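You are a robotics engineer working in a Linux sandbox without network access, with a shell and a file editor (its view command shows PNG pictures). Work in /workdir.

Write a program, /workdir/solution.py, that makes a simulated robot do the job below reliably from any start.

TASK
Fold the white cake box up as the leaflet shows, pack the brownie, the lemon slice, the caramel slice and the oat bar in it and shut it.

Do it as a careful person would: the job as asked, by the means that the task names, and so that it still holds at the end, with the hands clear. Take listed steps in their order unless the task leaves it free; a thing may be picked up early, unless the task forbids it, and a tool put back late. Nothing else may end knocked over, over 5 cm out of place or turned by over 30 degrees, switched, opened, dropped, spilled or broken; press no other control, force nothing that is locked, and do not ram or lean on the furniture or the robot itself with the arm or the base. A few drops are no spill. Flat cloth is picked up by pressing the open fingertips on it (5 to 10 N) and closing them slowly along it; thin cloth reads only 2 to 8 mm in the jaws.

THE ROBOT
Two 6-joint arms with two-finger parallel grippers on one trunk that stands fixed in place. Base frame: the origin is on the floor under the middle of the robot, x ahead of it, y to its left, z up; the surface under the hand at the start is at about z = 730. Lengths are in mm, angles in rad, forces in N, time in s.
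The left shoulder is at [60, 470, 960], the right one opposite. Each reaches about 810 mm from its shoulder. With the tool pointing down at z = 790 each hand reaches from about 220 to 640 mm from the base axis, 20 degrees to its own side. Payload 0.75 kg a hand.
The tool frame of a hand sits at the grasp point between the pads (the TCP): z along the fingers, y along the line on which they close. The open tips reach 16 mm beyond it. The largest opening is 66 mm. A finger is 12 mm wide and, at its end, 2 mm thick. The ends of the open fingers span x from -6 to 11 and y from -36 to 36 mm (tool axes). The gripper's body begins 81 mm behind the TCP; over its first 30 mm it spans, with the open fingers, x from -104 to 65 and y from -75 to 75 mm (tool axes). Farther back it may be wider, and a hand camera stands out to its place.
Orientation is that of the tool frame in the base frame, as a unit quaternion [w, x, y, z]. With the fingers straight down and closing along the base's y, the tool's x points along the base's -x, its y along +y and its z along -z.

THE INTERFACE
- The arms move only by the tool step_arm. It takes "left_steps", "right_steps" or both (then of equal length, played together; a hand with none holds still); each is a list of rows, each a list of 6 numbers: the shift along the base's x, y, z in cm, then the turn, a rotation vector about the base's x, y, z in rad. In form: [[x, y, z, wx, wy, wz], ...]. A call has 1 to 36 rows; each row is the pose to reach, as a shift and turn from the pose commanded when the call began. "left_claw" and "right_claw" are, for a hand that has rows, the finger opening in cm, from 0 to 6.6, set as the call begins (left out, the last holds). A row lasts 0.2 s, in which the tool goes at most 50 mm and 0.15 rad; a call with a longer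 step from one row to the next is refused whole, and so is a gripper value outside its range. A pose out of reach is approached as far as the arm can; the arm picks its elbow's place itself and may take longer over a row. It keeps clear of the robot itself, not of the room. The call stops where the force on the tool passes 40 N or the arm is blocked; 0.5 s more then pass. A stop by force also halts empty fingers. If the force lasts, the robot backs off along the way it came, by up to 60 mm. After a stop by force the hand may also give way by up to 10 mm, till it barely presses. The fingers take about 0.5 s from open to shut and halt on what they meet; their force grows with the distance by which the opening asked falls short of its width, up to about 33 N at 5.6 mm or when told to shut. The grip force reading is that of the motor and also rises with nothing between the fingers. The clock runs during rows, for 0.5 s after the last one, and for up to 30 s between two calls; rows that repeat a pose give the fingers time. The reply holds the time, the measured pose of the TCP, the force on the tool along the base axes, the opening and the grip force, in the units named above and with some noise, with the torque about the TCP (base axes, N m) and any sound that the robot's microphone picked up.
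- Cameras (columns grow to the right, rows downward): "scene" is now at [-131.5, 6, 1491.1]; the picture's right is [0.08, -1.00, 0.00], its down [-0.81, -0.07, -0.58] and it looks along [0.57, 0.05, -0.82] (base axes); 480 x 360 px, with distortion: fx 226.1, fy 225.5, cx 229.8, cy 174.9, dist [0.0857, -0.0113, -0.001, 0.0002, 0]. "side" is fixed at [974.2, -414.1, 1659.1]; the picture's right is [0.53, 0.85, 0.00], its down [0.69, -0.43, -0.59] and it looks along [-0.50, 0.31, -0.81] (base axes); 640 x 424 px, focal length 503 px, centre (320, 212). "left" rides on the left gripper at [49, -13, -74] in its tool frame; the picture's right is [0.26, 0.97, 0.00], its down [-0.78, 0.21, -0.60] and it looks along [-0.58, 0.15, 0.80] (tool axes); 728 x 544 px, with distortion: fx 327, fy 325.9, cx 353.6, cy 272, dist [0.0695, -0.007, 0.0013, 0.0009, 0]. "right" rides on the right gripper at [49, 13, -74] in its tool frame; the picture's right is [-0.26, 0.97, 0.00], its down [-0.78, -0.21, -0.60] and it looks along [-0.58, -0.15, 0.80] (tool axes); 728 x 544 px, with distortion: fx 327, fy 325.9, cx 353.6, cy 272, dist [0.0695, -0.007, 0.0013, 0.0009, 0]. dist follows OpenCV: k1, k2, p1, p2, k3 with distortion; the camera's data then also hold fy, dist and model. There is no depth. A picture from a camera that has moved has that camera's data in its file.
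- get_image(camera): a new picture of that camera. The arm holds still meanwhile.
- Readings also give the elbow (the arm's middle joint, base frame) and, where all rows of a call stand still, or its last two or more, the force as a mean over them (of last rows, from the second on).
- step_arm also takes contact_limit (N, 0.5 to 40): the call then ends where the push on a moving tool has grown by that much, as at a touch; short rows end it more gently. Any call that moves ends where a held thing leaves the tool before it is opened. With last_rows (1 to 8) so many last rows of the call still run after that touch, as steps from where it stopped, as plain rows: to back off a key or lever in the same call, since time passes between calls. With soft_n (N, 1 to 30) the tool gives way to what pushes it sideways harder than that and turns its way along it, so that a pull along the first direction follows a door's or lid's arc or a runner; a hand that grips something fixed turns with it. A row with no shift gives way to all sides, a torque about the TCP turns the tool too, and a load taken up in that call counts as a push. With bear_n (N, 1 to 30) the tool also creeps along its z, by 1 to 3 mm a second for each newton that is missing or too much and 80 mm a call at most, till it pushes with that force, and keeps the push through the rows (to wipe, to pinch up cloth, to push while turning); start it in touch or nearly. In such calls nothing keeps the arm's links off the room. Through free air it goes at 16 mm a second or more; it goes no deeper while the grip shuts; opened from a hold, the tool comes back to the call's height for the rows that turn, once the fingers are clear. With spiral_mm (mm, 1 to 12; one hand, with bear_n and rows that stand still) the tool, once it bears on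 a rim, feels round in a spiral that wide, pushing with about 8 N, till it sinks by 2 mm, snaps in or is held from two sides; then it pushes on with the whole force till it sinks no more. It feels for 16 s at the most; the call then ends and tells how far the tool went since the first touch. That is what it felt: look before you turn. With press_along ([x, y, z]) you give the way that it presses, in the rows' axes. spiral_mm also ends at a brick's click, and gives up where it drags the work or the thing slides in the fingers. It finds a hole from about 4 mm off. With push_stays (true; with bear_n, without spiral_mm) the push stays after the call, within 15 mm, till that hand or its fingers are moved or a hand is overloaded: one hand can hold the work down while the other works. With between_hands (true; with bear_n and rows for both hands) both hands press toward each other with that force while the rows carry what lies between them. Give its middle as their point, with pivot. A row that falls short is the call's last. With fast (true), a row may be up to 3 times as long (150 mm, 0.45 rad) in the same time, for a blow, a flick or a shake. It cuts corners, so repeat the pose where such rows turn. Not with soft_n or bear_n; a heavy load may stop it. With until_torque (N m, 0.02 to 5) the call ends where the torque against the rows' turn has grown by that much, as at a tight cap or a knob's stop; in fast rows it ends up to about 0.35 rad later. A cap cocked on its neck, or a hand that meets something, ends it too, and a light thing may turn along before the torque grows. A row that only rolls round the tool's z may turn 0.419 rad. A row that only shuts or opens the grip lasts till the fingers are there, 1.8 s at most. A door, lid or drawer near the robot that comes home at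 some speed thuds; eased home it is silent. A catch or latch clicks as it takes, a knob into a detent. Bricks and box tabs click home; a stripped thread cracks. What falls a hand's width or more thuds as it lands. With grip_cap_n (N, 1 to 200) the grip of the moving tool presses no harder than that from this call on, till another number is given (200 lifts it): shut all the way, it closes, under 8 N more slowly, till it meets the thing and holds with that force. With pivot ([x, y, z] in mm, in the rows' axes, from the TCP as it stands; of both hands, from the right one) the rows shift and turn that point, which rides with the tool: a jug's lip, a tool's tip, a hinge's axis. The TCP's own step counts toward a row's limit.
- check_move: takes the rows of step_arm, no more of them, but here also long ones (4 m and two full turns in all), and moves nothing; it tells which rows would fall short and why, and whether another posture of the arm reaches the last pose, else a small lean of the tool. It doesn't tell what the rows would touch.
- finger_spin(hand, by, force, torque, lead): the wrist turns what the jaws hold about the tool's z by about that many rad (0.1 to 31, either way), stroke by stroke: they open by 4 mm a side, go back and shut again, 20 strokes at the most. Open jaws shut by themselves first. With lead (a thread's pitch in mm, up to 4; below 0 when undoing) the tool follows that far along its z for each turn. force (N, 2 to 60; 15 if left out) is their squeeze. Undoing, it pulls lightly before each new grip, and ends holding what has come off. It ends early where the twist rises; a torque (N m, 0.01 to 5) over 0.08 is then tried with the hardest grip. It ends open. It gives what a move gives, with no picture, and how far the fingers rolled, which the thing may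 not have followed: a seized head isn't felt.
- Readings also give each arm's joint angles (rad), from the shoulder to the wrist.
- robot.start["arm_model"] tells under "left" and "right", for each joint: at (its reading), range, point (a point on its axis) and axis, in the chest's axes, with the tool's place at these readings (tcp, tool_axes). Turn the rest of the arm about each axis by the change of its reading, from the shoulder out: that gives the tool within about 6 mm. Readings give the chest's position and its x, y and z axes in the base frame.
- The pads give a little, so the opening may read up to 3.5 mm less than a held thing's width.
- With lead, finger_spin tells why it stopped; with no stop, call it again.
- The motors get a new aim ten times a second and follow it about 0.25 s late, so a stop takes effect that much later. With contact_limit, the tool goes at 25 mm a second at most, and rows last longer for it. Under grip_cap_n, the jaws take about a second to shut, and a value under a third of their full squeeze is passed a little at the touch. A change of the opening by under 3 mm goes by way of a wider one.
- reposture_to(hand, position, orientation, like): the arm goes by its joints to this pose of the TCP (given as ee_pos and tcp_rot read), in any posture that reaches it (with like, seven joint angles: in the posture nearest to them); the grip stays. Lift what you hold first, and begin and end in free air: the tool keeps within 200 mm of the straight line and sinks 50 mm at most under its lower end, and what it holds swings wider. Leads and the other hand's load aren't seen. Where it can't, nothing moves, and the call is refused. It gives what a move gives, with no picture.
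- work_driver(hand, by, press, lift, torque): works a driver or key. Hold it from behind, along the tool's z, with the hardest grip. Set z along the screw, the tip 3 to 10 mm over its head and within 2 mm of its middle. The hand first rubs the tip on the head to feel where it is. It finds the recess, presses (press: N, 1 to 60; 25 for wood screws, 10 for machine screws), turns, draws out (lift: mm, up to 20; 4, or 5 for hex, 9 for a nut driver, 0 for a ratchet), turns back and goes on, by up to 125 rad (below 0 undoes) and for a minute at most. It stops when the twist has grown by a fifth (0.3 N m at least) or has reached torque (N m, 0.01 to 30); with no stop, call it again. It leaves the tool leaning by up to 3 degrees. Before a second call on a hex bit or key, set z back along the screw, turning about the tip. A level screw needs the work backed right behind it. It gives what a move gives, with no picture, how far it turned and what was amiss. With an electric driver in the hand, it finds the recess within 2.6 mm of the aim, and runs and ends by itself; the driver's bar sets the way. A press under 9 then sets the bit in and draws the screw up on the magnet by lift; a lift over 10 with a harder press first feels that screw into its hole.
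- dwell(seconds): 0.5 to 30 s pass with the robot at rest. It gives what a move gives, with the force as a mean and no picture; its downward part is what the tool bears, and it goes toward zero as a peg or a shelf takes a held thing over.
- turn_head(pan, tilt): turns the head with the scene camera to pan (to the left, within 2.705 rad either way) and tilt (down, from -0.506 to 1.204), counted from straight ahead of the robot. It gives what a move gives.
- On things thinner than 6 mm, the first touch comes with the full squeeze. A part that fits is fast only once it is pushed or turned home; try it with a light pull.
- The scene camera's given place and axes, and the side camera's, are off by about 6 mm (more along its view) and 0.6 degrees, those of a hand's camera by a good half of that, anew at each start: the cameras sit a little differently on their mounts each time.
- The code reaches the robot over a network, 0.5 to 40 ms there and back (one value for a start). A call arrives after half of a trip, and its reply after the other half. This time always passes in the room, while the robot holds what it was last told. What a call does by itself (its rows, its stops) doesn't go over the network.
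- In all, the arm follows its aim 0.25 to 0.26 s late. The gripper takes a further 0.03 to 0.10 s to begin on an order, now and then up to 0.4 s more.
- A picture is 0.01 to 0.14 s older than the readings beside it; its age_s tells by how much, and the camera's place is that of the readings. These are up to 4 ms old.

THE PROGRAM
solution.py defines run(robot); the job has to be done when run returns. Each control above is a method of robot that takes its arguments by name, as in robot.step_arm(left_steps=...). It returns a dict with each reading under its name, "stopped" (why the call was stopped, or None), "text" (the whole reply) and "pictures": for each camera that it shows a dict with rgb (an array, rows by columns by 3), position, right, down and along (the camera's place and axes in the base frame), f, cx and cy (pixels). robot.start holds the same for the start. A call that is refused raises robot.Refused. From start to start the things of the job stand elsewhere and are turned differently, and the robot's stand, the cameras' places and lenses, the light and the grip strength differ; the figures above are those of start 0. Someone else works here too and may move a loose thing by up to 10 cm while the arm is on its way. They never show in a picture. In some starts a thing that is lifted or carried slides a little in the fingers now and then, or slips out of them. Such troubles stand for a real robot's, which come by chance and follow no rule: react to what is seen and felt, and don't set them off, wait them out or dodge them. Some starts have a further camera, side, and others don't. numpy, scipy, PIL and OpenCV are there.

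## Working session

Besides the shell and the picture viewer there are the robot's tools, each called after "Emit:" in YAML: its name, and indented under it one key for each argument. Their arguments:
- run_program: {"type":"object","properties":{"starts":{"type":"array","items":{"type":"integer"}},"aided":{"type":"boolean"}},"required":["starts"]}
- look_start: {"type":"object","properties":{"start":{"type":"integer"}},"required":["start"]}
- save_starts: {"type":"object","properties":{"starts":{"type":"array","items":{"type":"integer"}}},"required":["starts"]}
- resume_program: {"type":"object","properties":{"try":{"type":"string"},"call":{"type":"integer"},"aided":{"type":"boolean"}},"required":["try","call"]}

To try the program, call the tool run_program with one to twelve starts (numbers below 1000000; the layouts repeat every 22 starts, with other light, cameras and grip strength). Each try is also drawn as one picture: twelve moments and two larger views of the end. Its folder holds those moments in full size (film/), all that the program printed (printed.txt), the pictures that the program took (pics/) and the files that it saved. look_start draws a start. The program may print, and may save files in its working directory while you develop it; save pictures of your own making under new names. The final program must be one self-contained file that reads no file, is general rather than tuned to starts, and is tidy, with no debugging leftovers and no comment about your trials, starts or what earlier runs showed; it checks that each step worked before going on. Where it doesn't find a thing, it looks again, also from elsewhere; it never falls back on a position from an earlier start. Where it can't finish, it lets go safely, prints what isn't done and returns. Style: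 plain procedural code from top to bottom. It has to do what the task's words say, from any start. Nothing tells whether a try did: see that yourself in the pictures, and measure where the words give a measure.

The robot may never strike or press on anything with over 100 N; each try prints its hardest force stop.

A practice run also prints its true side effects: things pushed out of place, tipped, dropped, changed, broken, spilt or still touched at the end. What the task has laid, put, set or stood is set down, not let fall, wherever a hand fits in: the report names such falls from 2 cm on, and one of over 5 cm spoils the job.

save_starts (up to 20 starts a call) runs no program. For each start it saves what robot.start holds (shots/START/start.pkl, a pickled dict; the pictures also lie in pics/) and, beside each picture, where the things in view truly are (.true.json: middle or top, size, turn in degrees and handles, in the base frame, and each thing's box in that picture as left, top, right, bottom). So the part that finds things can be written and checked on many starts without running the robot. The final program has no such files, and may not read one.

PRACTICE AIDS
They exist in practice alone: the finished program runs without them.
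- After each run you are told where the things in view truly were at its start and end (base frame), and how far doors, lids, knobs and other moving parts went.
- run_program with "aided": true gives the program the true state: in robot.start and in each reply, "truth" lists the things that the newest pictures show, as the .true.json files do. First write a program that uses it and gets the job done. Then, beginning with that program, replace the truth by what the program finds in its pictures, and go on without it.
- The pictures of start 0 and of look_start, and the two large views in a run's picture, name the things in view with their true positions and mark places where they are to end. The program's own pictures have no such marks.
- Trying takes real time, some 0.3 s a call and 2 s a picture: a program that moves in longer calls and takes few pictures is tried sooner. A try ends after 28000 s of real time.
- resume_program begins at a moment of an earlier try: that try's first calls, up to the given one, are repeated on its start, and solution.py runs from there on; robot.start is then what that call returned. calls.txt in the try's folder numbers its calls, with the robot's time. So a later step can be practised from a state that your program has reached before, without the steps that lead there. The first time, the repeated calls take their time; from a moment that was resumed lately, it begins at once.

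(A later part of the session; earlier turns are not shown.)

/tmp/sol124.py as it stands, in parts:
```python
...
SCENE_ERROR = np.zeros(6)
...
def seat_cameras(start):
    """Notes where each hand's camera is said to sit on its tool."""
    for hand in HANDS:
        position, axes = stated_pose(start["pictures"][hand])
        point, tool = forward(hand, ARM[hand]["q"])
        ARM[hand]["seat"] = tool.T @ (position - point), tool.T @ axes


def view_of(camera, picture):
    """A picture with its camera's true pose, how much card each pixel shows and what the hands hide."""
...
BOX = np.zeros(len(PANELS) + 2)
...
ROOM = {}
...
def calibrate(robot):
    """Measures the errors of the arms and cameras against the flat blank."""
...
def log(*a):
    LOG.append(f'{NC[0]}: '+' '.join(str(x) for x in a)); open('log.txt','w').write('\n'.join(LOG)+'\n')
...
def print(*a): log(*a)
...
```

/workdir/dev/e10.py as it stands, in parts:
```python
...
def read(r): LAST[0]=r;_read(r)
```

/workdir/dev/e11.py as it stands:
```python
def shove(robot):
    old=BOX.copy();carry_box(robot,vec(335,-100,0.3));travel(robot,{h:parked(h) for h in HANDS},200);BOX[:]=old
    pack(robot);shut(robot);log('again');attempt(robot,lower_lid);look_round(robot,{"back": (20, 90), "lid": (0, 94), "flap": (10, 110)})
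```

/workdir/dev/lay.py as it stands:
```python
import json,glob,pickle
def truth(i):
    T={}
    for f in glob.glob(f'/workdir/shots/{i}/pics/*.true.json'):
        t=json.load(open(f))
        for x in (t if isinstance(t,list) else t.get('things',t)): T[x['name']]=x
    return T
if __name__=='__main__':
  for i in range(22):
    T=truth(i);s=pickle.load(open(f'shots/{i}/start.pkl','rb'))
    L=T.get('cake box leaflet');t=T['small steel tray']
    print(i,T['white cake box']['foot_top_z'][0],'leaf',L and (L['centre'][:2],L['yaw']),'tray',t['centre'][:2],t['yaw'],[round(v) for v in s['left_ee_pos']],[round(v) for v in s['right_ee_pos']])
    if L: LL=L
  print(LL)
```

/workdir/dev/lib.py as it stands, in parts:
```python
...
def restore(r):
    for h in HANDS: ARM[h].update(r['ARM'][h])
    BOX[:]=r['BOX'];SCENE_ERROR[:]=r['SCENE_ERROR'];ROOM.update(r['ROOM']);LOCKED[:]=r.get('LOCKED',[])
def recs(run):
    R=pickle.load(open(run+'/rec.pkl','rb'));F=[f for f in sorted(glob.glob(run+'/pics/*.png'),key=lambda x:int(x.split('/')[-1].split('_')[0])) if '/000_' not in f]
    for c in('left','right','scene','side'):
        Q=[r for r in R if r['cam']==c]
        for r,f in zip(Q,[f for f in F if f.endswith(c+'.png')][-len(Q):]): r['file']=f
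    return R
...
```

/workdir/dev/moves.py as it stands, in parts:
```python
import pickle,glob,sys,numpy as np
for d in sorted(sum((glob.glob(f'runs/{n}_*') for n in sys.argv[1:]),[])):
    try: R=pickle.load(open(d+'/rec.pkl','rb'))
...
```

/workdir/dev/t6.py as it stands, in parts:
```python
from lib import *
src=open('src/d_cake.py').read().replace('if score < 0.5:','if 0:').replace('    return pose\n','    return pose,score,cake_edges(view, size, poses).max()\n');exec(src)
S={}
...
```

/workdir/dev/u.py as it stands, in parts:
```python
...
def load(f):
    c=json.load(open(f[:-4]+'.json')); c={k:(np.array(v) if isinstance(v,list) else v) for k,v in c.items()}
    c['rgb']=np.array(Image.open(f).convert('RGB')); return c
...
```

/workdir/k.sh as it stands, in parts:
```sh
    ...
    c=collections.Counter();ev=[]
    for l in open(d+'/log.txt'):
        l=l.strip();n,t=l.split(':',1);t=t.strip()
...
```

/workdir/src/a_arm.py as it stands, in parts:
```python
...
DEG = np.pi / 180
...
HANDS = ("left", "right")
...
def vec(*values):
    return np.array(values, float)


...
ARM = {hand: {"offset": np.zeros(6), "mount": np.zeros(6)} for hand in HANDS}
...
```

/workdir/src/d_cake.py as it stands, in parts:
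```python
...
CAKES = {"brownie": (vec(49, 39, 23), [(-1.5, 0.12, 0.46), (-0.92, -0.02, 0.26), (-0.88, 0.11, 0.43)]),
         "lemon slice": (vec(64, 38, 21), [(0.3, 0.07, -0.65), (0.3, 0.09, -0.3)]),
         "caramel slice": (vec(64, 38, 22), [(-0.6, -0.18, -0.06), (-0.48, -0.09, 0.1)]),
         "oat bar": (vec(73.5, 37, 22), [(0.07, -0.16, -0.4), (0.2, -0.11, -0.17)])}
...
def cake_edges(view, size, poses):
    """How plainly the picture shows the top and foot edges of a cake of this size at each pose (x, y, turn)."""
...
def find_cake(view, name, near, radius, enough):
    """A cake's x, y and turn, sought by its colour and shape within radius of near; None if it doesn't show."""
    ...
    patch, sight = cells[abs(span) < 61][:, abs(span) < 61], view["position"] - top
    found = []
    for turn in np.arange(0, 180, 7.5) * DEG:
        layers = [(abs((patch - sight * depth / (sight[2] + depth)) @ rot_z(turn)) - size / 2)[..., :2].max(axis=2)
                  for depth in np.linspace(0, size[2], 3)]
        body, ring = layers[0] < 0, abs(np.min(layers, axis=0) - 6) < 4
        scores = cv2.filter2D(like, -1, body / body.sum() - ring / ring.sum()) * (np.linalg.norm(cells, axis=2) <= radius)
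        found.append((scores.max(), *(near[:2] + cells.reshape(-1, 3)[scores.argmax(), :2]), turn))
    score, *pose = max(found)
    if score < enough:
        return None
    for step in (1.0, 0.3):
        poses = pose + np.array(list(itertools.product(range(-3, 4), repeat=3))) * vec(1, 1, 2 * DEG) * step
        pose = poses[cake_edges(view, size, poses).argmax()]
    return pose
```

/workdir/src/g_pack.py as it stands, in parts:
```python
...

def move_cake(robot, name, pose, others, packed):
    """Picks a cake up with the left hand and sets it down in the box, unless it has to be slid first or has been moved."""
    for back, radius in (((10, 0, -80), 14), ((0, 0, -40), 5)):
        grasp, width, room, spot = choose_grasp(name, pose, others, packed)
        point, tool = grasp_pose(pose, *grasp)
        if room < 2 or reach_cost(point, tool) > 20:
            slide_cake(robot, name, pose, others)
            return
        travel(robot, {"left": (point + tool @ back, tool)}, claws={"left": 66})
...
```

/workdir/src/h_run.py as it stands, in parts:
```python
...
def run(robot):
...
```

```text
truly, at the start (base frame, mm): white cake box middle [414.0, -52.0, 731.0], turned -152.0 degrees; brownie middle [322.0, 229.0, 746.0], turned -72.0 degrees; white cake box inside top [415.0, -53.0, 733.0], turned -152.0 degrees; lemon slice middle [389.0, 255.0, 744.0], turned -77.0 degrees; caramel slice middle [458.0, 275.0, 745.0], turned -79.0 degrees; oat bar middle [529.0, 288.0, 745.0], turned -73.0 degrees; white cake box right side middle [302.0, -111.0, 731.0], turned to 0.0 degrees (shut 90.0, open 0.0); white cake box front wall middle [361.0, 47.0, 731.0], turned to -0.0 degrees (shut 90.0, open 0.0); white cake box right front ear middle [249.0, -12.0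, 731.0], turned to -0.0 degrees (shut 90.0, open 0.0); white cake box wall top middle [348.0, 73.0, 731.0], turned to -0.0 degrees (shut 90.0, open 0.0); white cake box right back ear middle [354.0, -210.0, 731.0], turned to 0.0 degrees (shut 90.0, open 0.0); white cake box inner wall middle [334.0, 98.0, 731.0], turned to -0.0 degrees (shut 90.0, open 0.0); white cake box back wall middle [467.0, -151.0, 731.0], turned to -0.0 degrees (shut 90.0, open 0.0); small steel tray middle [425.0, 261.0, 735.0], turned -75.0 degrees; chimney biscuit middle [468.0, 428.0, 766.0], turned -90.0 degrees; white cake box left side middle [526.0, 8.0, 731.0], turned to 0.0 degrees (shut 90.0, open 0.0)
truly, at the end (base frame, mm): white cake box middle [383.0, -46.0, 731.0], turned 179.0 degrees; brownie middle [331.0, -91.0, 745.0], turned -90.0 degrees; white cake box inside top [383.0, -48.0, 733.0], turned 179.0 degrees; lemon slice middle [388.0, -10.0, 743.0], turned -91.0 degrees; caramel slice middle [387.0, -88.0, 744.0], turned -91.0 degrees; oat bar middle [334.0, -15.0, 744.0], turned -89.0 degrees; chimney biscuit middle [468.0, 428.0, 766.0], turned -90.0 degrees; forked tree biscuit middle [516.0, 428.0, 776.0], turned -90.0 degrees; fence biscuit middle [468.0, 513.0, 760.0], turned -90.0 degrees; snowman biscuit middle [516.0, 513.0, 775.0], turned -90.0 degrees; forked tree biscuit middle [564.0, 428.0, 776.0], turned -90.0 degrees; small steel tray middle [425.0, 261.0, 735.0], turned -75.0 degrees; pointed tree biscuit middle [564.0, 513.0, 781.0], turned -90.0 degrees; fence biscuit middle [468.0, 598.0, 760.0], turned -90.0 degrees; small biscuit holder middle [540.0, 513.0, 739.0], turned -90.0 degrees; gingerbread man middle [516.0, 598.0, 774.0], turned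 -90.0 degrees
truly, parts that move: white cake box right side turns from 90 (shut) to 0 (open) degrees: 0 at the start, 0 to 148.8 on the way, 89.4 at the end; white cake box front wall turns from 90 (shut) to 0 (open) degrees: -0 at the start, -0.3 to 90.6 on the way, 89.4 at the end; white cake box right front ear turns from 90 (shut) to 0 (open) degrees: -0 at the start, -30.4 to 151.1 on the way, 89.6 at the end; white cake box wall top turns from 90 (shut) to 0 (open) degrees: -0 at the start, -0.9 to 91.2 on the way, 89.1 at the end; white cake box right back ear turns from 90 (shut) to 0 (open) degrees: 0 at the start, -30.9 to 154.3 on the way, 89.6 at the end; white cake box inner wall turns from 90 (shut) to 0 (open) degrees: -0 at the start, -0 to 134.5 on the way, 90.1 at the end; white cake box back wall turns from 90 (shut) to 0 (open) degrees: -0 at the start, -1.4 to 90.5 on the way, 89.4 at the end; white cake box left side turns from 90 (shut) to 0 (open) degrees: 0 at the start, 0 to 148.6 on the way, 89.4 at the end
The box is folded, packed and shut.

start 1022: the program ran to its end; ended at 1230 s after 427 calls; force stops 0; side effects: none; picture: runs/182_start1022/film.png
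truly, at the start (base frame, mm): white cake box middle [402.0, -186.0, 731.0], turned -163.0 degrees; brownie middle [299.0, 357.0, 746.0], turned -163.0 degrees; white cake box inside top [403.0, -188.0, 733.0], turned -163.0 degrees; lemon slice middle [323.0, 289.0, 744.0], turned -168.0 degrees; caramel slice middle [342.0, 219.0, 745.0], turned -170.0 degrees; oat bar middle [353.0, 148.0, 745.0], turned -164.0 degrees; white cake box front wall middle [369.0, -79.0, 731.0], turned to -0.0 degrees (shut 90.0, open 0.0); white cake box wall top middle [360.0, -51.0, 731.0], turned to -0.0 degrees (shut 90.0, open 0.0); white cake box inner wall middle [352.0, -24.0, 731.0], turned to -0.0 degrees (shut 90.0, open 0.0); white cake box right front ear middle [247.0, -116.0, 731.0], turned to -0.0 degrees (shut 90.0, open 0.0); small steel tray middle [329.0, 253.0, 735.0], turned -166.0 degrees; chimney biscuit middle [468.0, 428.0, 766.0], turned -90.0 degrees; forked tree biscuit middle [516.0, 428.0, 776.0], turned -90.0 degrees; white cake box left front ear middle [490.0, -41.0, 731.0], turned to -0.0 degrees (shut 90.0, open 0.0); white cake box right side middle [281.0, -224.0, 731.0], turned to 0.0 degrees (shut 90.0, open 0.0); forked tree biscuit middle [564.0, 428.0, 776.0], turned -90.0 degrees
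truly, at the end (base frame, mm): white cake box middle [388.0, -51.0, 731.0], turned 179.0 degrees; brownie middle [337.0, -96.0, 745.0], turned 90.0 degrees; white cake box inside top [388.0, -53.0, 733.0], turned 179.0 degrees; lemon slice middle [394.0, -93.0, 743.0], turned 90.0 degrees; caramel slice middle [392.0, -12.0, 744.0], turned 89.0 degrees; oat bar middle [336.0, -23.0, 744.0], turned 88.0 degrees; chimney biscuit middle [468.0, 428.0, 766.0], turned -90.0 degrees; forked tree biscuit middle [516.0, 428.0, 776.0], turned -90.0 degrees; fence biscuit middle [468.0, 513.0, 760.0], turned -90.0 degrees; snowman biscuit middle [516.0, 513.0, 775.0], turned -90.0 degrees; forked tree biscuit middle [564.0, 428.0, 776.0], turned -90.0 degrees; pointed tree biscuit middle [564.0, 513.0, 781.0], turned -90.0 degrees; small steel tray middle [329.0, 253.0, 735.0], turned -166.0 degrees; small biscuit holder middle [540.0, 513.0, 739.0], turned -90.0 degrees; fence biscuit middle [468.0, 598.0, 760.0], turned -90.0 degrees; gingerbread man middle [516.0, 598.0, 774.0], turned -90.0 degrees
truly, parts that move: white cake box front wall turns from 90 (shut) to 0 (open) degrees: -0 at the start, -0.1 to 90.6 on the way, 89.4 at the end; white cake box wall top turns from 90 (shut) to 0 (open) degrees: -0 at the start, -0.4 to 91.6 on the way, 89.8 at the end; white cake box inner wall turns from 90 (shut) to 0 (open) degrees: -0 at the start, -0 to 129.9 on the way, 89.4 at the end; white cake box right front ear turns from 90 (shut) to 0 (open) degrees: -0 at the start, -24.1 to 144.6 on the way, 89.6 at the end; white cake box left front ear turns from 90 (shut) to 0 (open) degrees: -0 at the start, -32.1 to 149.3 on the way, 89.6 at the end; white cake box right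 side turns from 90 (shut) to 0 (open) degrees: 0 at the start, 0 to 146.4 on the way, 89.5 at the end; white cake box right lid wing turns from 90 (shut) to 0 (open) degrees: 0 at the start, 0 to 160.4 on the way, 90.2 at the end; white cake box lid turns from 90 (shut) to 0 (open) degrees: 0 at the start, -2 to 92.2 on the way, 92.2 at the end
The box is folded, packed and shut.
```

```bash
cd /workdir && sed -n '380,430p' runs/182_start1017/calls.txt | cut -c1-110; ls runs/182_start1017/pics | grep png | tail -12; ls dev; python3 - <<'P'
from PIL import Image
import glob
f=sorted(glob.glob('runs/182_start1017/pics/*.png'))[-18:]
f=f[:3]+f[-3:]
im=Image.new('RGB',(3*600,2*448))
for i,p in enumerate(f): im.paste(Image.open(p).resize((600,448)),(i%3*600,i//3*448))
im.save('/tmp/a.png');print(f)
P
```

```text
380 1064.9 s step_arm
381 1066.2 s step_arm
382 1068.9 s step_arm
383 1071.0 s step_arm
384 1072.5 s step_arm
385 1079.2 s step_arm
386 1081.5 s step_arm
387 1083.9 s step_arm
388 1085.8 s step_arm
389 1088.1 s step_arm
390 1088.2 s get_image
391 1093.3 s step_arm
392 1093.4 s get_image
393 1099.5 s step_arm
394 1099.5 s get_image
395 1107.0 s step_arm
396 1107.0 s get_image
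397 1112.1 s step_arm
398 1112.1 s get_image
399 1118.4 s step_arm
400 1118.4 s get_image
401 1125.9 s step_arm
402 1125.9 s get_image
403 1131.1 s step_arm
404 1131.1 s get_image
405 1137.2 s step_arm
406 1137.2 s get_image
407 1144.7 s step_arm
408 1144.7 s get_image
409 1149.9 s step_arm
410 1150.0 s get_image
411 1156.0 s step_arm
412 1156.0 s get_image
413 1163.5 s step_arm
414 1163.5 s get_image
415 1168.8 s step_arm
416 1168.8 s get_image
417 1174.7 s step_arm
418 1174.7 s get_image
419 1182.2 s step_arm
420 1182.2 s get_image
421 1187.4 s step_arm
422 1187.5 s get_image
423 1193.5 s step_arm
424 1193.5 s get_image
425 1201.0 s step_arm
426 1201.0 s get_image
427 1206.4 s step_arm
428 1206.4 s get_image
429 1212.5 s step_arm
430 1212.5 s get_image
555_left.png
557_left.png
559_left.png
562_left.png
564_left.png
566_left.png
568_left.png
570_left.png
572_left.png
574_left.png
576_left.png
578_left.png
005_start11.pkl
005_start13.pkl
a_old.py
c1.py
col.py
dbg.py
e1.py
e10.py
e11.py
e12.py
e2.py
e3.py
e4.py
e5.py
e6.py
e7.py
e8.py
e9.py
em.py
fake.py
fg.py
fg2.py
fingers.pkl
fits.pkl
flat.py
g_old.py
geo.py
k3.py
kin.py
kp.py
kp2.py
lay.py
lib.py
m.py
m_works.py
mean.npy
moves.py
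oldtuck.py
ov.py
p2.py
p3.py
pre.py
probe.py
rect.py
rect2.py
sub.py
t1.py
t2.py
t3.py
t4.py
t5.py
t6.py
t7.py
tr.py
tr2.py
tr3.py
tt.py
u.py
v.py
x.py
x1.py
x2.py
x3.py
x4.py
x5.py
x6.py
x7.py
x8.py
x9.py
['runs/182_start1017/pics/543_left.png', 'runs/182_start1017/pics/545_left.png', 'runs/182_start1017/pics/547_left.png', 'runs/182_start1017/pics/574_left.png', 'runs/182_start1017/pics/576_left.png', 'runs/182_start1017/pics/578_left.png']
```

View /tmp/a.png

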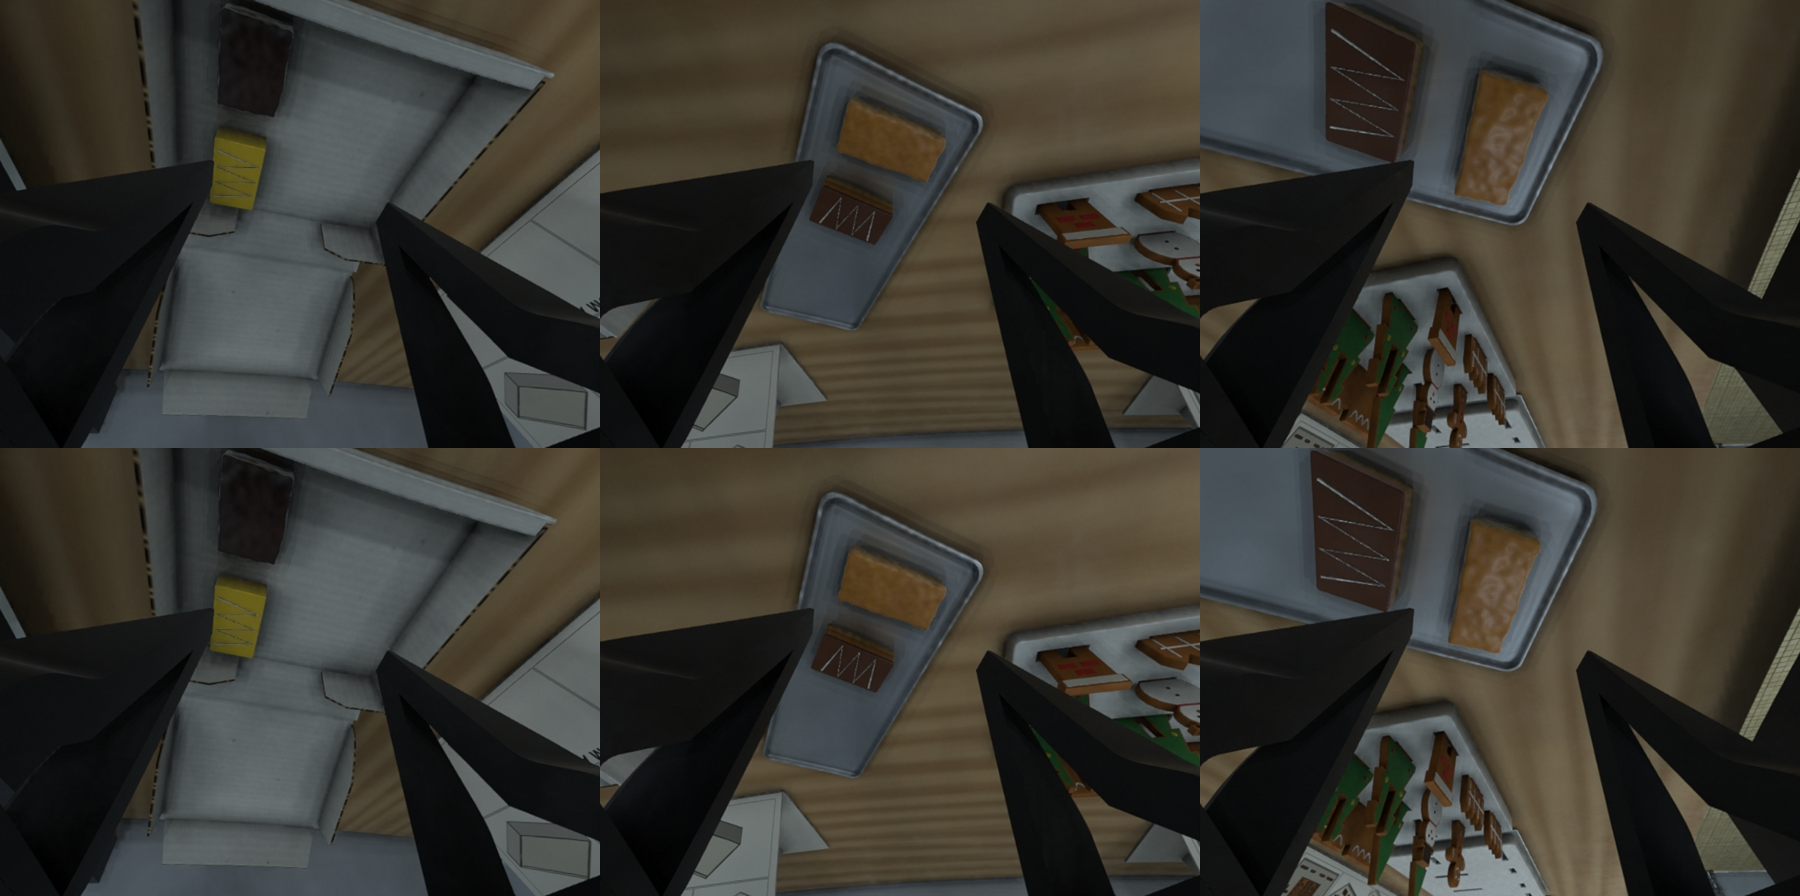

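Emit:
save_starts:
  starts: [1017]

```text
shots/1017: start.pkl, pics/000_scene.true.json, pics/000_right.true.json, pics/000_left.true.json, pics/000_side.true.json
```

```bash
cd /workdir && cat runs/182_start1017/pics/578_left.json; echo; ls runs/182_start1017/pics | grep png | tr '\n' ' '; echo; cat dev/lib.py | head -40; cat dev/col.py | head -40
```

```text
{"position": [316.7, 285.5, 905.8], "right": [-0.9666, 0.2561, -0.0046], "down": [0.1956, 0.7496, 0.6323], "along": [0.1654, 0.6104, -0.7746], "f": 327.0, "cx": 353.6, "cy": 272.0, "fy": 325.9, "dist": [0.0695, -0.007, 0.0013, 0.0009, 0], "model": "radial", "age_s": 0.043}
000_left.png 000_right.png 000_scene.png 000_side.png 004_scene.png 007_left.png 010_left.png 012_left.png 015_left.png 019_left.png 021_left.png 024_left.png 027_left.png 031_left.png 035_right.png 038_right.png 041_right.png 043_right.png 046_right.png 049_right.png 053_right.png 056_right.png 058_right.png 063_scene.png 066_scene.png 074_right.png 083_right.png 085_right.png 099_right.png 111_right.png 119_right.png 128_right.png 130_right.png 144_right.png 151_right.png 166_right.png 180_right.png 188_right.png 201_right.png 215_right.png 227_right.png 239_right.png 246_right.png 262_left.png 269_right.png 293_left.png 302_scene.png 309_right.png 311_right.png 324_right.png 330_right.png 332_right.png 343_right.png 353_right.png 360_right.png 362_right.png 372_right.png 379_right.png 386_right.png 400_right.png 402_scene.png 404_left.png 406_left.png 408_left.png 411_left.png 423_left.png 425_left.png 427_left.png 429_left.png 440_left.png 442_left.png 444_left.png 447_left.png 449_left.png 451_left.png 453_left.png 455_left.png 457_left.png 459_left.png 461_left.png 463_left.png 465_left.png 468_left.png 470_left.png 472_left.png 474_left.png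 476_left.png 478_left.png 480_left.png 482_left.png 484_left.png 486_left.png 489_left.png 491_left.png 493_left.png 495_left.png 497_left.png 499_left.png 501_left.png 503_left.png 505_left.png 507_left.png 509_left.png 512_left.png 514_left.png 516_left.png 518_left.png 520_left.png 522_left.png 524_left.png 526_left.png 528_left.png 530_left.png 532_left.png 534_left.png 537_left.png 539_left.png 541_left.png 543_left.png 545_left.png 547_left.png 549_left.png 551_left.png 553_left.png 555_left.png 557_left.png 559_left.png 562_left.png 564_left.png 566_left.png 568_left.png 570_left.png 572_left.png 574_left.png 576_left.png 578_left.png 
import glob,pickle,json,time,sys
for f in sorted(glob.glob('/workdir/src/*.py')): exec(compile(open(f).read(),f,'exec'))
from u import load,sheet
from lay import truth
from PIL import Image
np.set_printoptions(precision=1,suppress=True,linewidth=200)
def overlay(view,box,S=1):
    v=np.clip(view['rgb']*235/np.percentile(view['rgb'],99.5),0,255).astype(np.uint8).copy()
    m=match_edges(view,box,2.,ALL_PANELS)
    for p,o,a,g in zip(m['pixel'],m['off'],m['across'],m['plain']):
        cv2.circle(v,tuple(int(round(z)) for z in p-a*o),S,(0,160,255) if g>.5 and abs(o)<1.5 else (255,0,0),-1)
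    return v
def restore(r):
    for h in HANDS: ARM[h].update(r['ARM'][h])
    BOX[:]=r['BOX'];SCENE_ERROR[:]=r['SCENE_ERROR'];ROOM.update(r['ROOM']);LOCKED[:]=r.get('LOCKED',[])
def recs(run):
    R=pickle.load(open(run+'/rec.pkl','rb'));F=[f for f in sorted(glob.glob(run+'/pics/*.png'),key=lambda x:int(x.split('/')[-1].split('_')[0])) if '/000_' not in f]
    for c in('left','right','scene','side'):
        Q=[r for r in R if r['cam']==c]
        for r,f in zip(Q,[f for f in F if f.endswith(c+'.png')][-len(Q):]): r['file']=f
    return R
def vw(r): return view_of(r['cam'],dict(r['pic'],rgb=np.array(Image.open(r['file']).convert('RGB'))))
def cake_sets():
    for i in range(22):
        s=pickle.load(open(f'shots/{i}/start.pkl','rb'));T=truth(i);SCENE_ERROR[:]=0;BOX[:]=0
        BOX[0]=(T['white cake box']['yaw']+180)*DEG;BOX[-2:]=T['white cake box']['centre'][:2]
        v=view_of('scene',s['pictures']['scene']);yield f's{i}',nudged(v,fit_edges([v], BOX, BOX * 0, 2 * MOUNT_SPREAD, (10, 6, 3, 2), ALL_PANELS)[2][0]),T
    for i in(11,13):
        s=pickle.load(open(f'shots/{i}/start.pkl','rb'));read(s);seat_cameras(s);C=pickle.load(open(f'dev/005_start{i}.pkl','rb'))
        for h in HANDS: ARM[h]['offset'],ARM[h]['mount']=C[h]
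        for k,(h,p,R,r,c) in enumerate(pickle.load(open(f'runs/005_start{i}/cal.pkl','rb'))): yield f'c{i}_{k}',view_of(h,c),truth(i)
    R=recs('runs/060_start113');restore(R[-1])
    for r in R: yield f"r{r['n']}",vw(r),r['truth']

def cakebox(im,v,name,pose,col,foot=CAKE_FLOOR):
    s=CAKES[name][0];P=np.array([(1,1),(-1,1),(-1,-1),(1,-1)])*s[:2]/2
    for z in(0,s[2]): cv2.polylines(im,[np.int32(project(v,np.c_[P,[z]*4]@rot_z(-pose[2])+vec(*pose[:2],foot)))],True,col,1)
def bright(v): return np.clip(v['rgb']*235/np.percentile(v['rgb'],99.5),0,255).astype(np.uint8).copy()
def topview(v,t,z,S=4):
    g=np.dstack(np.meshgrid(np.arange(-45,45,1/S),-np.arange(-40,40,1/S),0))@rot_z(-t['yaw']*DEG)+vec(*t['centre'][:2],z)
import sys;sys.path.insert(0,'dev')
from lib import *
def views():
    yield from cake_sets()
    for run,lim in(('089',420),('091',999),('092',362)):
        R=recs(glob.glob(f'runs/{run}*')[0])
        for r in R:
            if r['n']<lim and any(n in r['truth'] for n in CAKES): restore(r);yield f"{run}_{r['n']}",vw(r),r['truth']
if __name__=='__main__':
  D={n:[] for n in CAKES}
  for tag,v,T in views():
    for n in CAKES:
        if n not in T: continue
        s=CAKES[n][0];g=np.dstack(np.meshgrid(np.linspace(-.33,.33,9)*s[0],np.linspace(-.3,.3,7)*s[1],s[2]/2)).reshape(-1,3)@rot_z(-T[n]['yaw']*DEG)+T[n]['centre']
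        px=project(v,g);H,W=v['rgb'].shape[:2]
        if px.min()<0 or px[:,0].max()>W-1 or px[:,1].max()>H-1: continue
        c=np.log((np.median([sample(v['rgb'][...,k],px) for k in range(3)],1)+3)/v['wood']);c[1:]-=c[0]
        d=v['position']-T[n]['centre'];el=np.arcsin(d[2]/np.linalg.norm(d))/DEG
        if v['camera']!='scene' and (el<35 or np.linalg.norm(d)>400 or (px[:,1].max()>190 and (px[:,0].min()<260 or px[:,0].max()>450))): continue
        D[n].append((tag,el,c))
  np.set_printoptions(precision=2)
  for n in CAKES:
    for grp in('s','c','r','0'):
        A=np.array([c for t,e,c in D[n] if t[0]==grp])
        if len(A): print(n,grp,len(A),A.min(0),np.median(A,0),A.max(0))
  for t,e,c in D['brownie']:
    if t[0]!='s' and t[:3]!='089': print(t,int(e),c,end=' | ')
```

```bash
cd /workdir && sed -n 1,14p dev/u.py; cat > dev/rp.py <<'P'
import sys;sys.path.insert(0,'dev')
from lib import *
import lib
def pic(f):
    d=json.load(open(f[:-3]+'json'));d['rgb']=np.array(Image.open(f).convert('RGB'));return d
def recal(run,start):
    s=pickle.load(open(f'shots/{start}/start.pkl','rb'));read(s);seat_cameras(s)
    F=[f for f in sorted(glob.glob(run+'/pics/*.png')) if '/000_' not in f]
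    class R:
        def turn_head(_,**k): return s
        def get_image(_,camera):
            f=F.pop(0);assert camera in f,(f,camera);return {'pictures':{camera:pic(f)}}
    lib.travel=lambda *a,**k:None
    n={h:sum(h in f for f in F[:[i for i,f in enumerate(F) if 'scene' in f][1]]) for h in HANDS}
    lib.viewpoints=lambda h,c:[0]*n[h]
    calibrate(R());return F
if __name__=='__main__':
    F=recal('runs/182_start1017',1017)
    pickle.dump(dict(ARM=ARM,BOX=BOX,SCENE_ERROR=SCENE_ERROR,ROOM=ROOM),open('/tmp/s1017.pkl','wb'))
P
python3 dev/rp.py; cat > /tmp/t.py <<'P'
import sys;sys.path.insert(0,'dev')
from rp import *
import inspect
restore(pickle.load(open('/tmp/s1017.pkl','rb')))
src=open('src/d_cake.py').read().replace("    score, *pose = max(found)","    score, *pose = max(found);DBG[:]=[score,like,colour,rgb]")
lib.DBG=[];exec(src,lib.__dict__)
T={'caramel slice':vec(395,299,53*DEG),'oat bar':vec(338,344,59*DEG)}
ims=[]
np.set_printoptions(precision=2)
for n in(444,447,463,465,576,578):
    v=view_of('left',pic(f'runs/182_start1017/pics/{n}_left.png'))
    for name,t in T.items():
        p=lib.find_cake(v,name,t,14,0);s,like,col,rgb=lib.DBG
        print(n,name,round(s,2),(p-t)*(1,1,57.3),v['wood'],np.median(col[32:43,32:43].reshape(-1,3),0))
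        ims.append(np.vstack([np.clip(rgb*1.8,0,255),np.dstack([like*255]*3)]))
Image.fromarray(np.uint8(np.hstack(ims))).resize((1800,300),0).save('/tmp/a.png')
P
python3 /tmp/t.py
```

```text
import numpy as np, json, cv2, glob, pickle
from PIL import Image, ImageOps
def load(f):
    c=json.load(open(f[:-4]+'.json')); c={k:(np.array(v) if isinstance(v,list) else v) for k,v in c.items()}
    c['rgb']=np.array(Image.open(f).convert('RGB')); return c
def proj(c,P):
    R=np.array([c['right'],c['down'],c['along']]); q=(np.asarray(P,float)-c['position'])@R.T
    x=q[...,0]/q[...,2]; y=q[...,1]/q[...,2]
    k1,k2,p1,p2,k3=c.get('dist',np.zeros(5)); r=x*x+y*y; g=1+k1*r+k2*r*r+k3*r**3
    return np.stack([c['f']*(x*g+2*p1*x*y+p2*(r+2*x*x))+c['cx'],c.get('fy',c['f'])*(y*g+p1*(r+2*y*y)+2*p2*x*y)+c['cy']],-1)
def sheet(files,out,cols=2,rot=True,scale=1):
    ims=[]
    for f in files:
        im=Image.open(f).convert('RGB') if isinstance(f,str) else Image.fromarray(f)
444 caramel slice 0.57 [ 3.6 -2.1  0.7] [89.29 77.2  57.57] [-0.28  0.03  0.31]
444 oat bar 0.42 [ 1.1 -1.3 -1.6] [89.29 77.2  57.57] [ 0.26 -0.07 -0.05]
447 caramel slice 0.0 [-77.9  -77.9  111.71] [68.13 59.46 42.78] [0.04 0.01 0.02]
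447 oat bar 0.0 [-77.9  -77.9  105.71] [68.13 59.46 42.78] [0.04 0.01 0.02]
463 caramel slice 0.93 [ 3.4 -1.9  0.1] [80.88 69.66 51.18] [-0.5  -0.14  0.01]
463 oat bar 0.67 [ 3.3 -3.3 -0.4] [80.88 69.66 51.18] [ 0.3  -0.06 -0.01]
465 caramel slice 0.0 [-77.9  -77.9  111.71] [68.06 59.5  42.74] [0.04 0.01 0.02]
465 oat bar 0.0 [-77.9  -77.9  105.71] [68.06 59.5  42.74] [0.04 0.01 0.02]
576 caramel slice 0.92 [ 3.4 -0.3 -0.5] [79.8  69.16 50.33] [-0.58 -0.17 -0.05]
576 oat bar 0.93 [ 3.3 -0.3  0.4] [79.8  69.16 50.33] [ 0.15 -0.17 -0.48]
578 caramel slice 0.92 [ 3.4 -1.6  0.3] [79.89 68.72 50.47] [-0.5  -0.13  0.01]
578 oat bar 0.65 [ 3.6 -3.  -1. ] [79.89 68.72 50.47] [ 0.3  -0.05  0.01]
```

View /tmp/a.png

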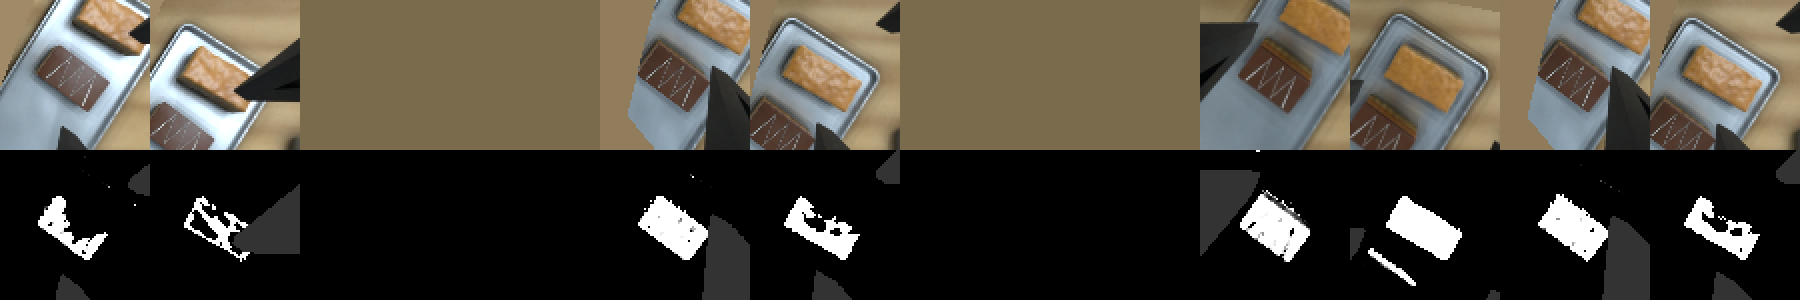

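```bash
cd /workdir && nproc && cat > dev/sc.py <<'P'
import sys;sys.path.insert(0,'dev')
from rp import *
from multiprocessing import Pool
src=open('src/d_cake.py').read().replace("    score, *pose = max(found)","    score, *pose = max(found);DBG[:]=[score,like,colour,rgb]")
lib.DBG=[];exec(src,lib.__dict__)
def looks(run):
    R=recs(run);L=open(run+'/log.txt').read().splitlines()
    mc={int(l.split(':')[0]):l.split('move_cake ')[1] for l in L if 'move_cake' in l}
    if not mc: return
    end=min([int(l.split(':')[0]) for l in L if 'lower_lid' in l]+[min(mc)+130])
    for i,r in enumerate(R):
        if r['cam']!='left' or not min(mc)-1<=r['n']<=end: continue
        restore(r);T=r['truth']
        if 'moved' in r: k,names='box',[n for n in CAKES if n in T and abs(vec(*T[n]['centre'][:2])-BOX[-2:]).max()<80]
        elif r['n'] in mc: k,names='above',[mc[r['n']]]
        elif R[i-1]['n'] in mc: k,names='c1',[mc[R[i-1]['n']]]
        elif R[i-2]['n'] in mc: k,names='c2',[mc[R[i-2]['n']]]
        else: continue
        v=vw(r)
        for n in names:
            if n in T and T[n]['tilt']<5: yield k,r,v,n,vec(*T[n]['centre'][:2],T[n]['yaw']*DEG)
def one(run):
    out=[];g=np.random.default_rng(0)
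    for k,r,v,n,t in looks(run):
        p=lib.find_cake(v,n,t,8,-1);s=lib.DBG[0];e=cake_edges(v,CAKES[n][0],p[None])[0]
        c=lib.DBG[2];m=len(c)//2;c=np.median(c[m-5:m+6,m-5:m+6].reshape(-1,3),0)
        a=g.uniform(0,7);d=g.uniform(25,50);q=lib.find_cake(v,n,t+d*vec(np.cos(a),np.sin(a),0),5,-1);s2=lib.DBG[0];e2=cake_edges(v,CAKES[n][0],q[None])[0]
        out.append((run[5:],r['n'],k,n,s,e,np.linalg.norm((p-t)[:2]),((p-t)[2]/DEG+90)%180-90,s2,e2,c))
    return out
if __name__=='__main__':
    cv2.setNumThreads(1)
    O=sum(Pool(4).map(one,sorted(sum((glob.glob(f'runs/{n}_*') for n in(169,176,180)),[]))),[]);pickle.dump(O,open('/tmp/sc.pkl','wb'))
    np.set_printoptions(precision=2)
    for k in('box','above','c1','c2'):
        for n in CAKES:
            A=np.array([o[4:10] for o in O if o[2]==k and o[3]==n]);P=lambda i,q:np.percentile(abs(A[:,i]),q)
            print(k,n[:3],len(A),'score',P(0,(0,10,50)),'edge',P(1,(0,10,50)),'err',P(2,(50,100)),P(3,(50,100)),'moved',P(4,(50,90,100)),P(5,(50,90,100)))
    for o in O:
        if o[4]<.72: print(o[:4],np.array(o[4:8]),o[10])
P
time python3 dev/sc.py
```

```text
2
box bro 93 score [0.67 0.79 0.92] edge [0.6  0.73 0.85] err [ 3.55 10.1 ] [ 2.4 83.8] moved [0.05 0.27 0.38] [0.36 0.47 0.61]
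box lem 88 score [0.91 0.95 0.98] edge [0.82 0.9  0.94] err [3.45 8.54] [0.4 1.6] moved [0.05 0.27 0.34] [0.37 0.49 0.65]
box car 88 score [0.81 0.85 0.96] edge [0.71 0.83 0.9 ] err [ 3.58 10.15] [0.6 2. ] moved [0.2  0.34 0.45] [0.42 0.52 0.64]
box oat 81 score [0.84 0.85 0.87] edge [0.69 0.72 0.81] err [3.45 9.21] [0.9 3.7] moved [0.21 0.31 0.44] [0.33 0.47 0.6 ]
above bro 35 score [0.9  0.95 0.98] edge [0.78 0.81 0.87] err [ 4.04 10.91] [1.2 4.3] moved [0.16 0.28 0.38] [0.37 0.47 0.49]
above lem 42 score [0.91 0.97 0.98] edge [0.83 0.86 0.94] err [5.09 9.87] [0.4 1.7] moved [0.08 0.26 0.37] [0.38 0.47 0.61]
above car 37 score [0.9  0.94 0.96] edge [0.84 0.85 0.89] err [4.96 9.65] [0.5 1.6] moved [0.1  0.3  0.37] [0.44 0.59 0.63]
above oat 42 score [0.88 0.89 0.91] edge [0.64 0.7  0.79] err [3.71 8.94] [0.45 2.2 ] moved [0.34 0.41 0.46] [0.39 0.47 0.55]
c1 bro 35 score [0.9  0.96 0.98] edge [0.79 0.85 0.88] err [ 4.28 10.16] [0.9 3. ] moved [0.15 0.41 0.48] [0.31 0.44 0.56]
c1 lem 42 score [0.77 0.97 0.98] edge [0.7  0.84 0.91] err [5.33 9.33] [0.4 1.3] moved [0.31 0.48 0.56] [0.37 0.5  0.55]
c1 car 37 score [0.8  0.88 0.93] edge [0.84 0.87 0.9 ] err [4.88 9.85] [0.6 2.2] moved [0.32 0.42 0.47] [0.4  0.5  0.67]
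c1 oat 41 score [0.83 0.89 0.91] edge [0.66 0.7  0.75] err [3.8  8.98] [0.8 2.6] moved [0.31 0.38 0.42] [0.36 0.42 0.44]
c2 bro 35 score [0.58 0.92 0.96] edge [0.48 0.85 0.89] err [ 4.51 10.  ] [ 0.6 23. ] moved [0.  0.1 0.3] [0.31 0.41 0.61]
c2 lem 41 score [0.86 0.96 0.98] edge [0.79 0.81 0.9 ] err [5.33 9.22] [0.4 1.3] moved [0.32 0.43 0.46] [0.4  0.46 0.56]
c2 car 37 score [0.73 0.87 0.94] edge [0.68 0.88 0.92] err [4.61 9.18] [0.5 1.9] moved [0.26 0.36 0.42] [0.42 0.49 0.53]
c2 oat 41 score [0.68 0.86 0.9 ] edge [0.6  0.66 0.73] err [3.68 9.81] [0.9 4.1] moved [0.12 0.35 0.52] [0.28 0.4  0.48]
('176_start264', 461, 'c2', 'brownie') [  0.58   0.48   7.07 -23.  ] [-1.54  0.18  0.47]
('176_start268', 402, 'box', 'brownie') [0.71 0.92 5.54 3.5 ] [-1.01  0.    0.32]
('176_start268', 419, 'box', 'brownie') [ 0.67  0.64  6.04 22.5 ] [-1.    0.    0.32]
('180_start281', 452, 'box', 'brownie') [  0.7    0.62   3.36 -69.4 ] [-1.16  0.01  0.35]
('180_start290', 434, 'c2', 'oat bar') [ 0.68  0.6   4.69 -0.1 ] [ 0.03 -0.16 -0.47]
('180_start296', 405, 'box', 'brownie') [0.67 0.83 9.5  2.4 ] [-0.9   0.02  0.35]
real	1m25.847s
user	2m46.701s
sys	0m1.124s
```

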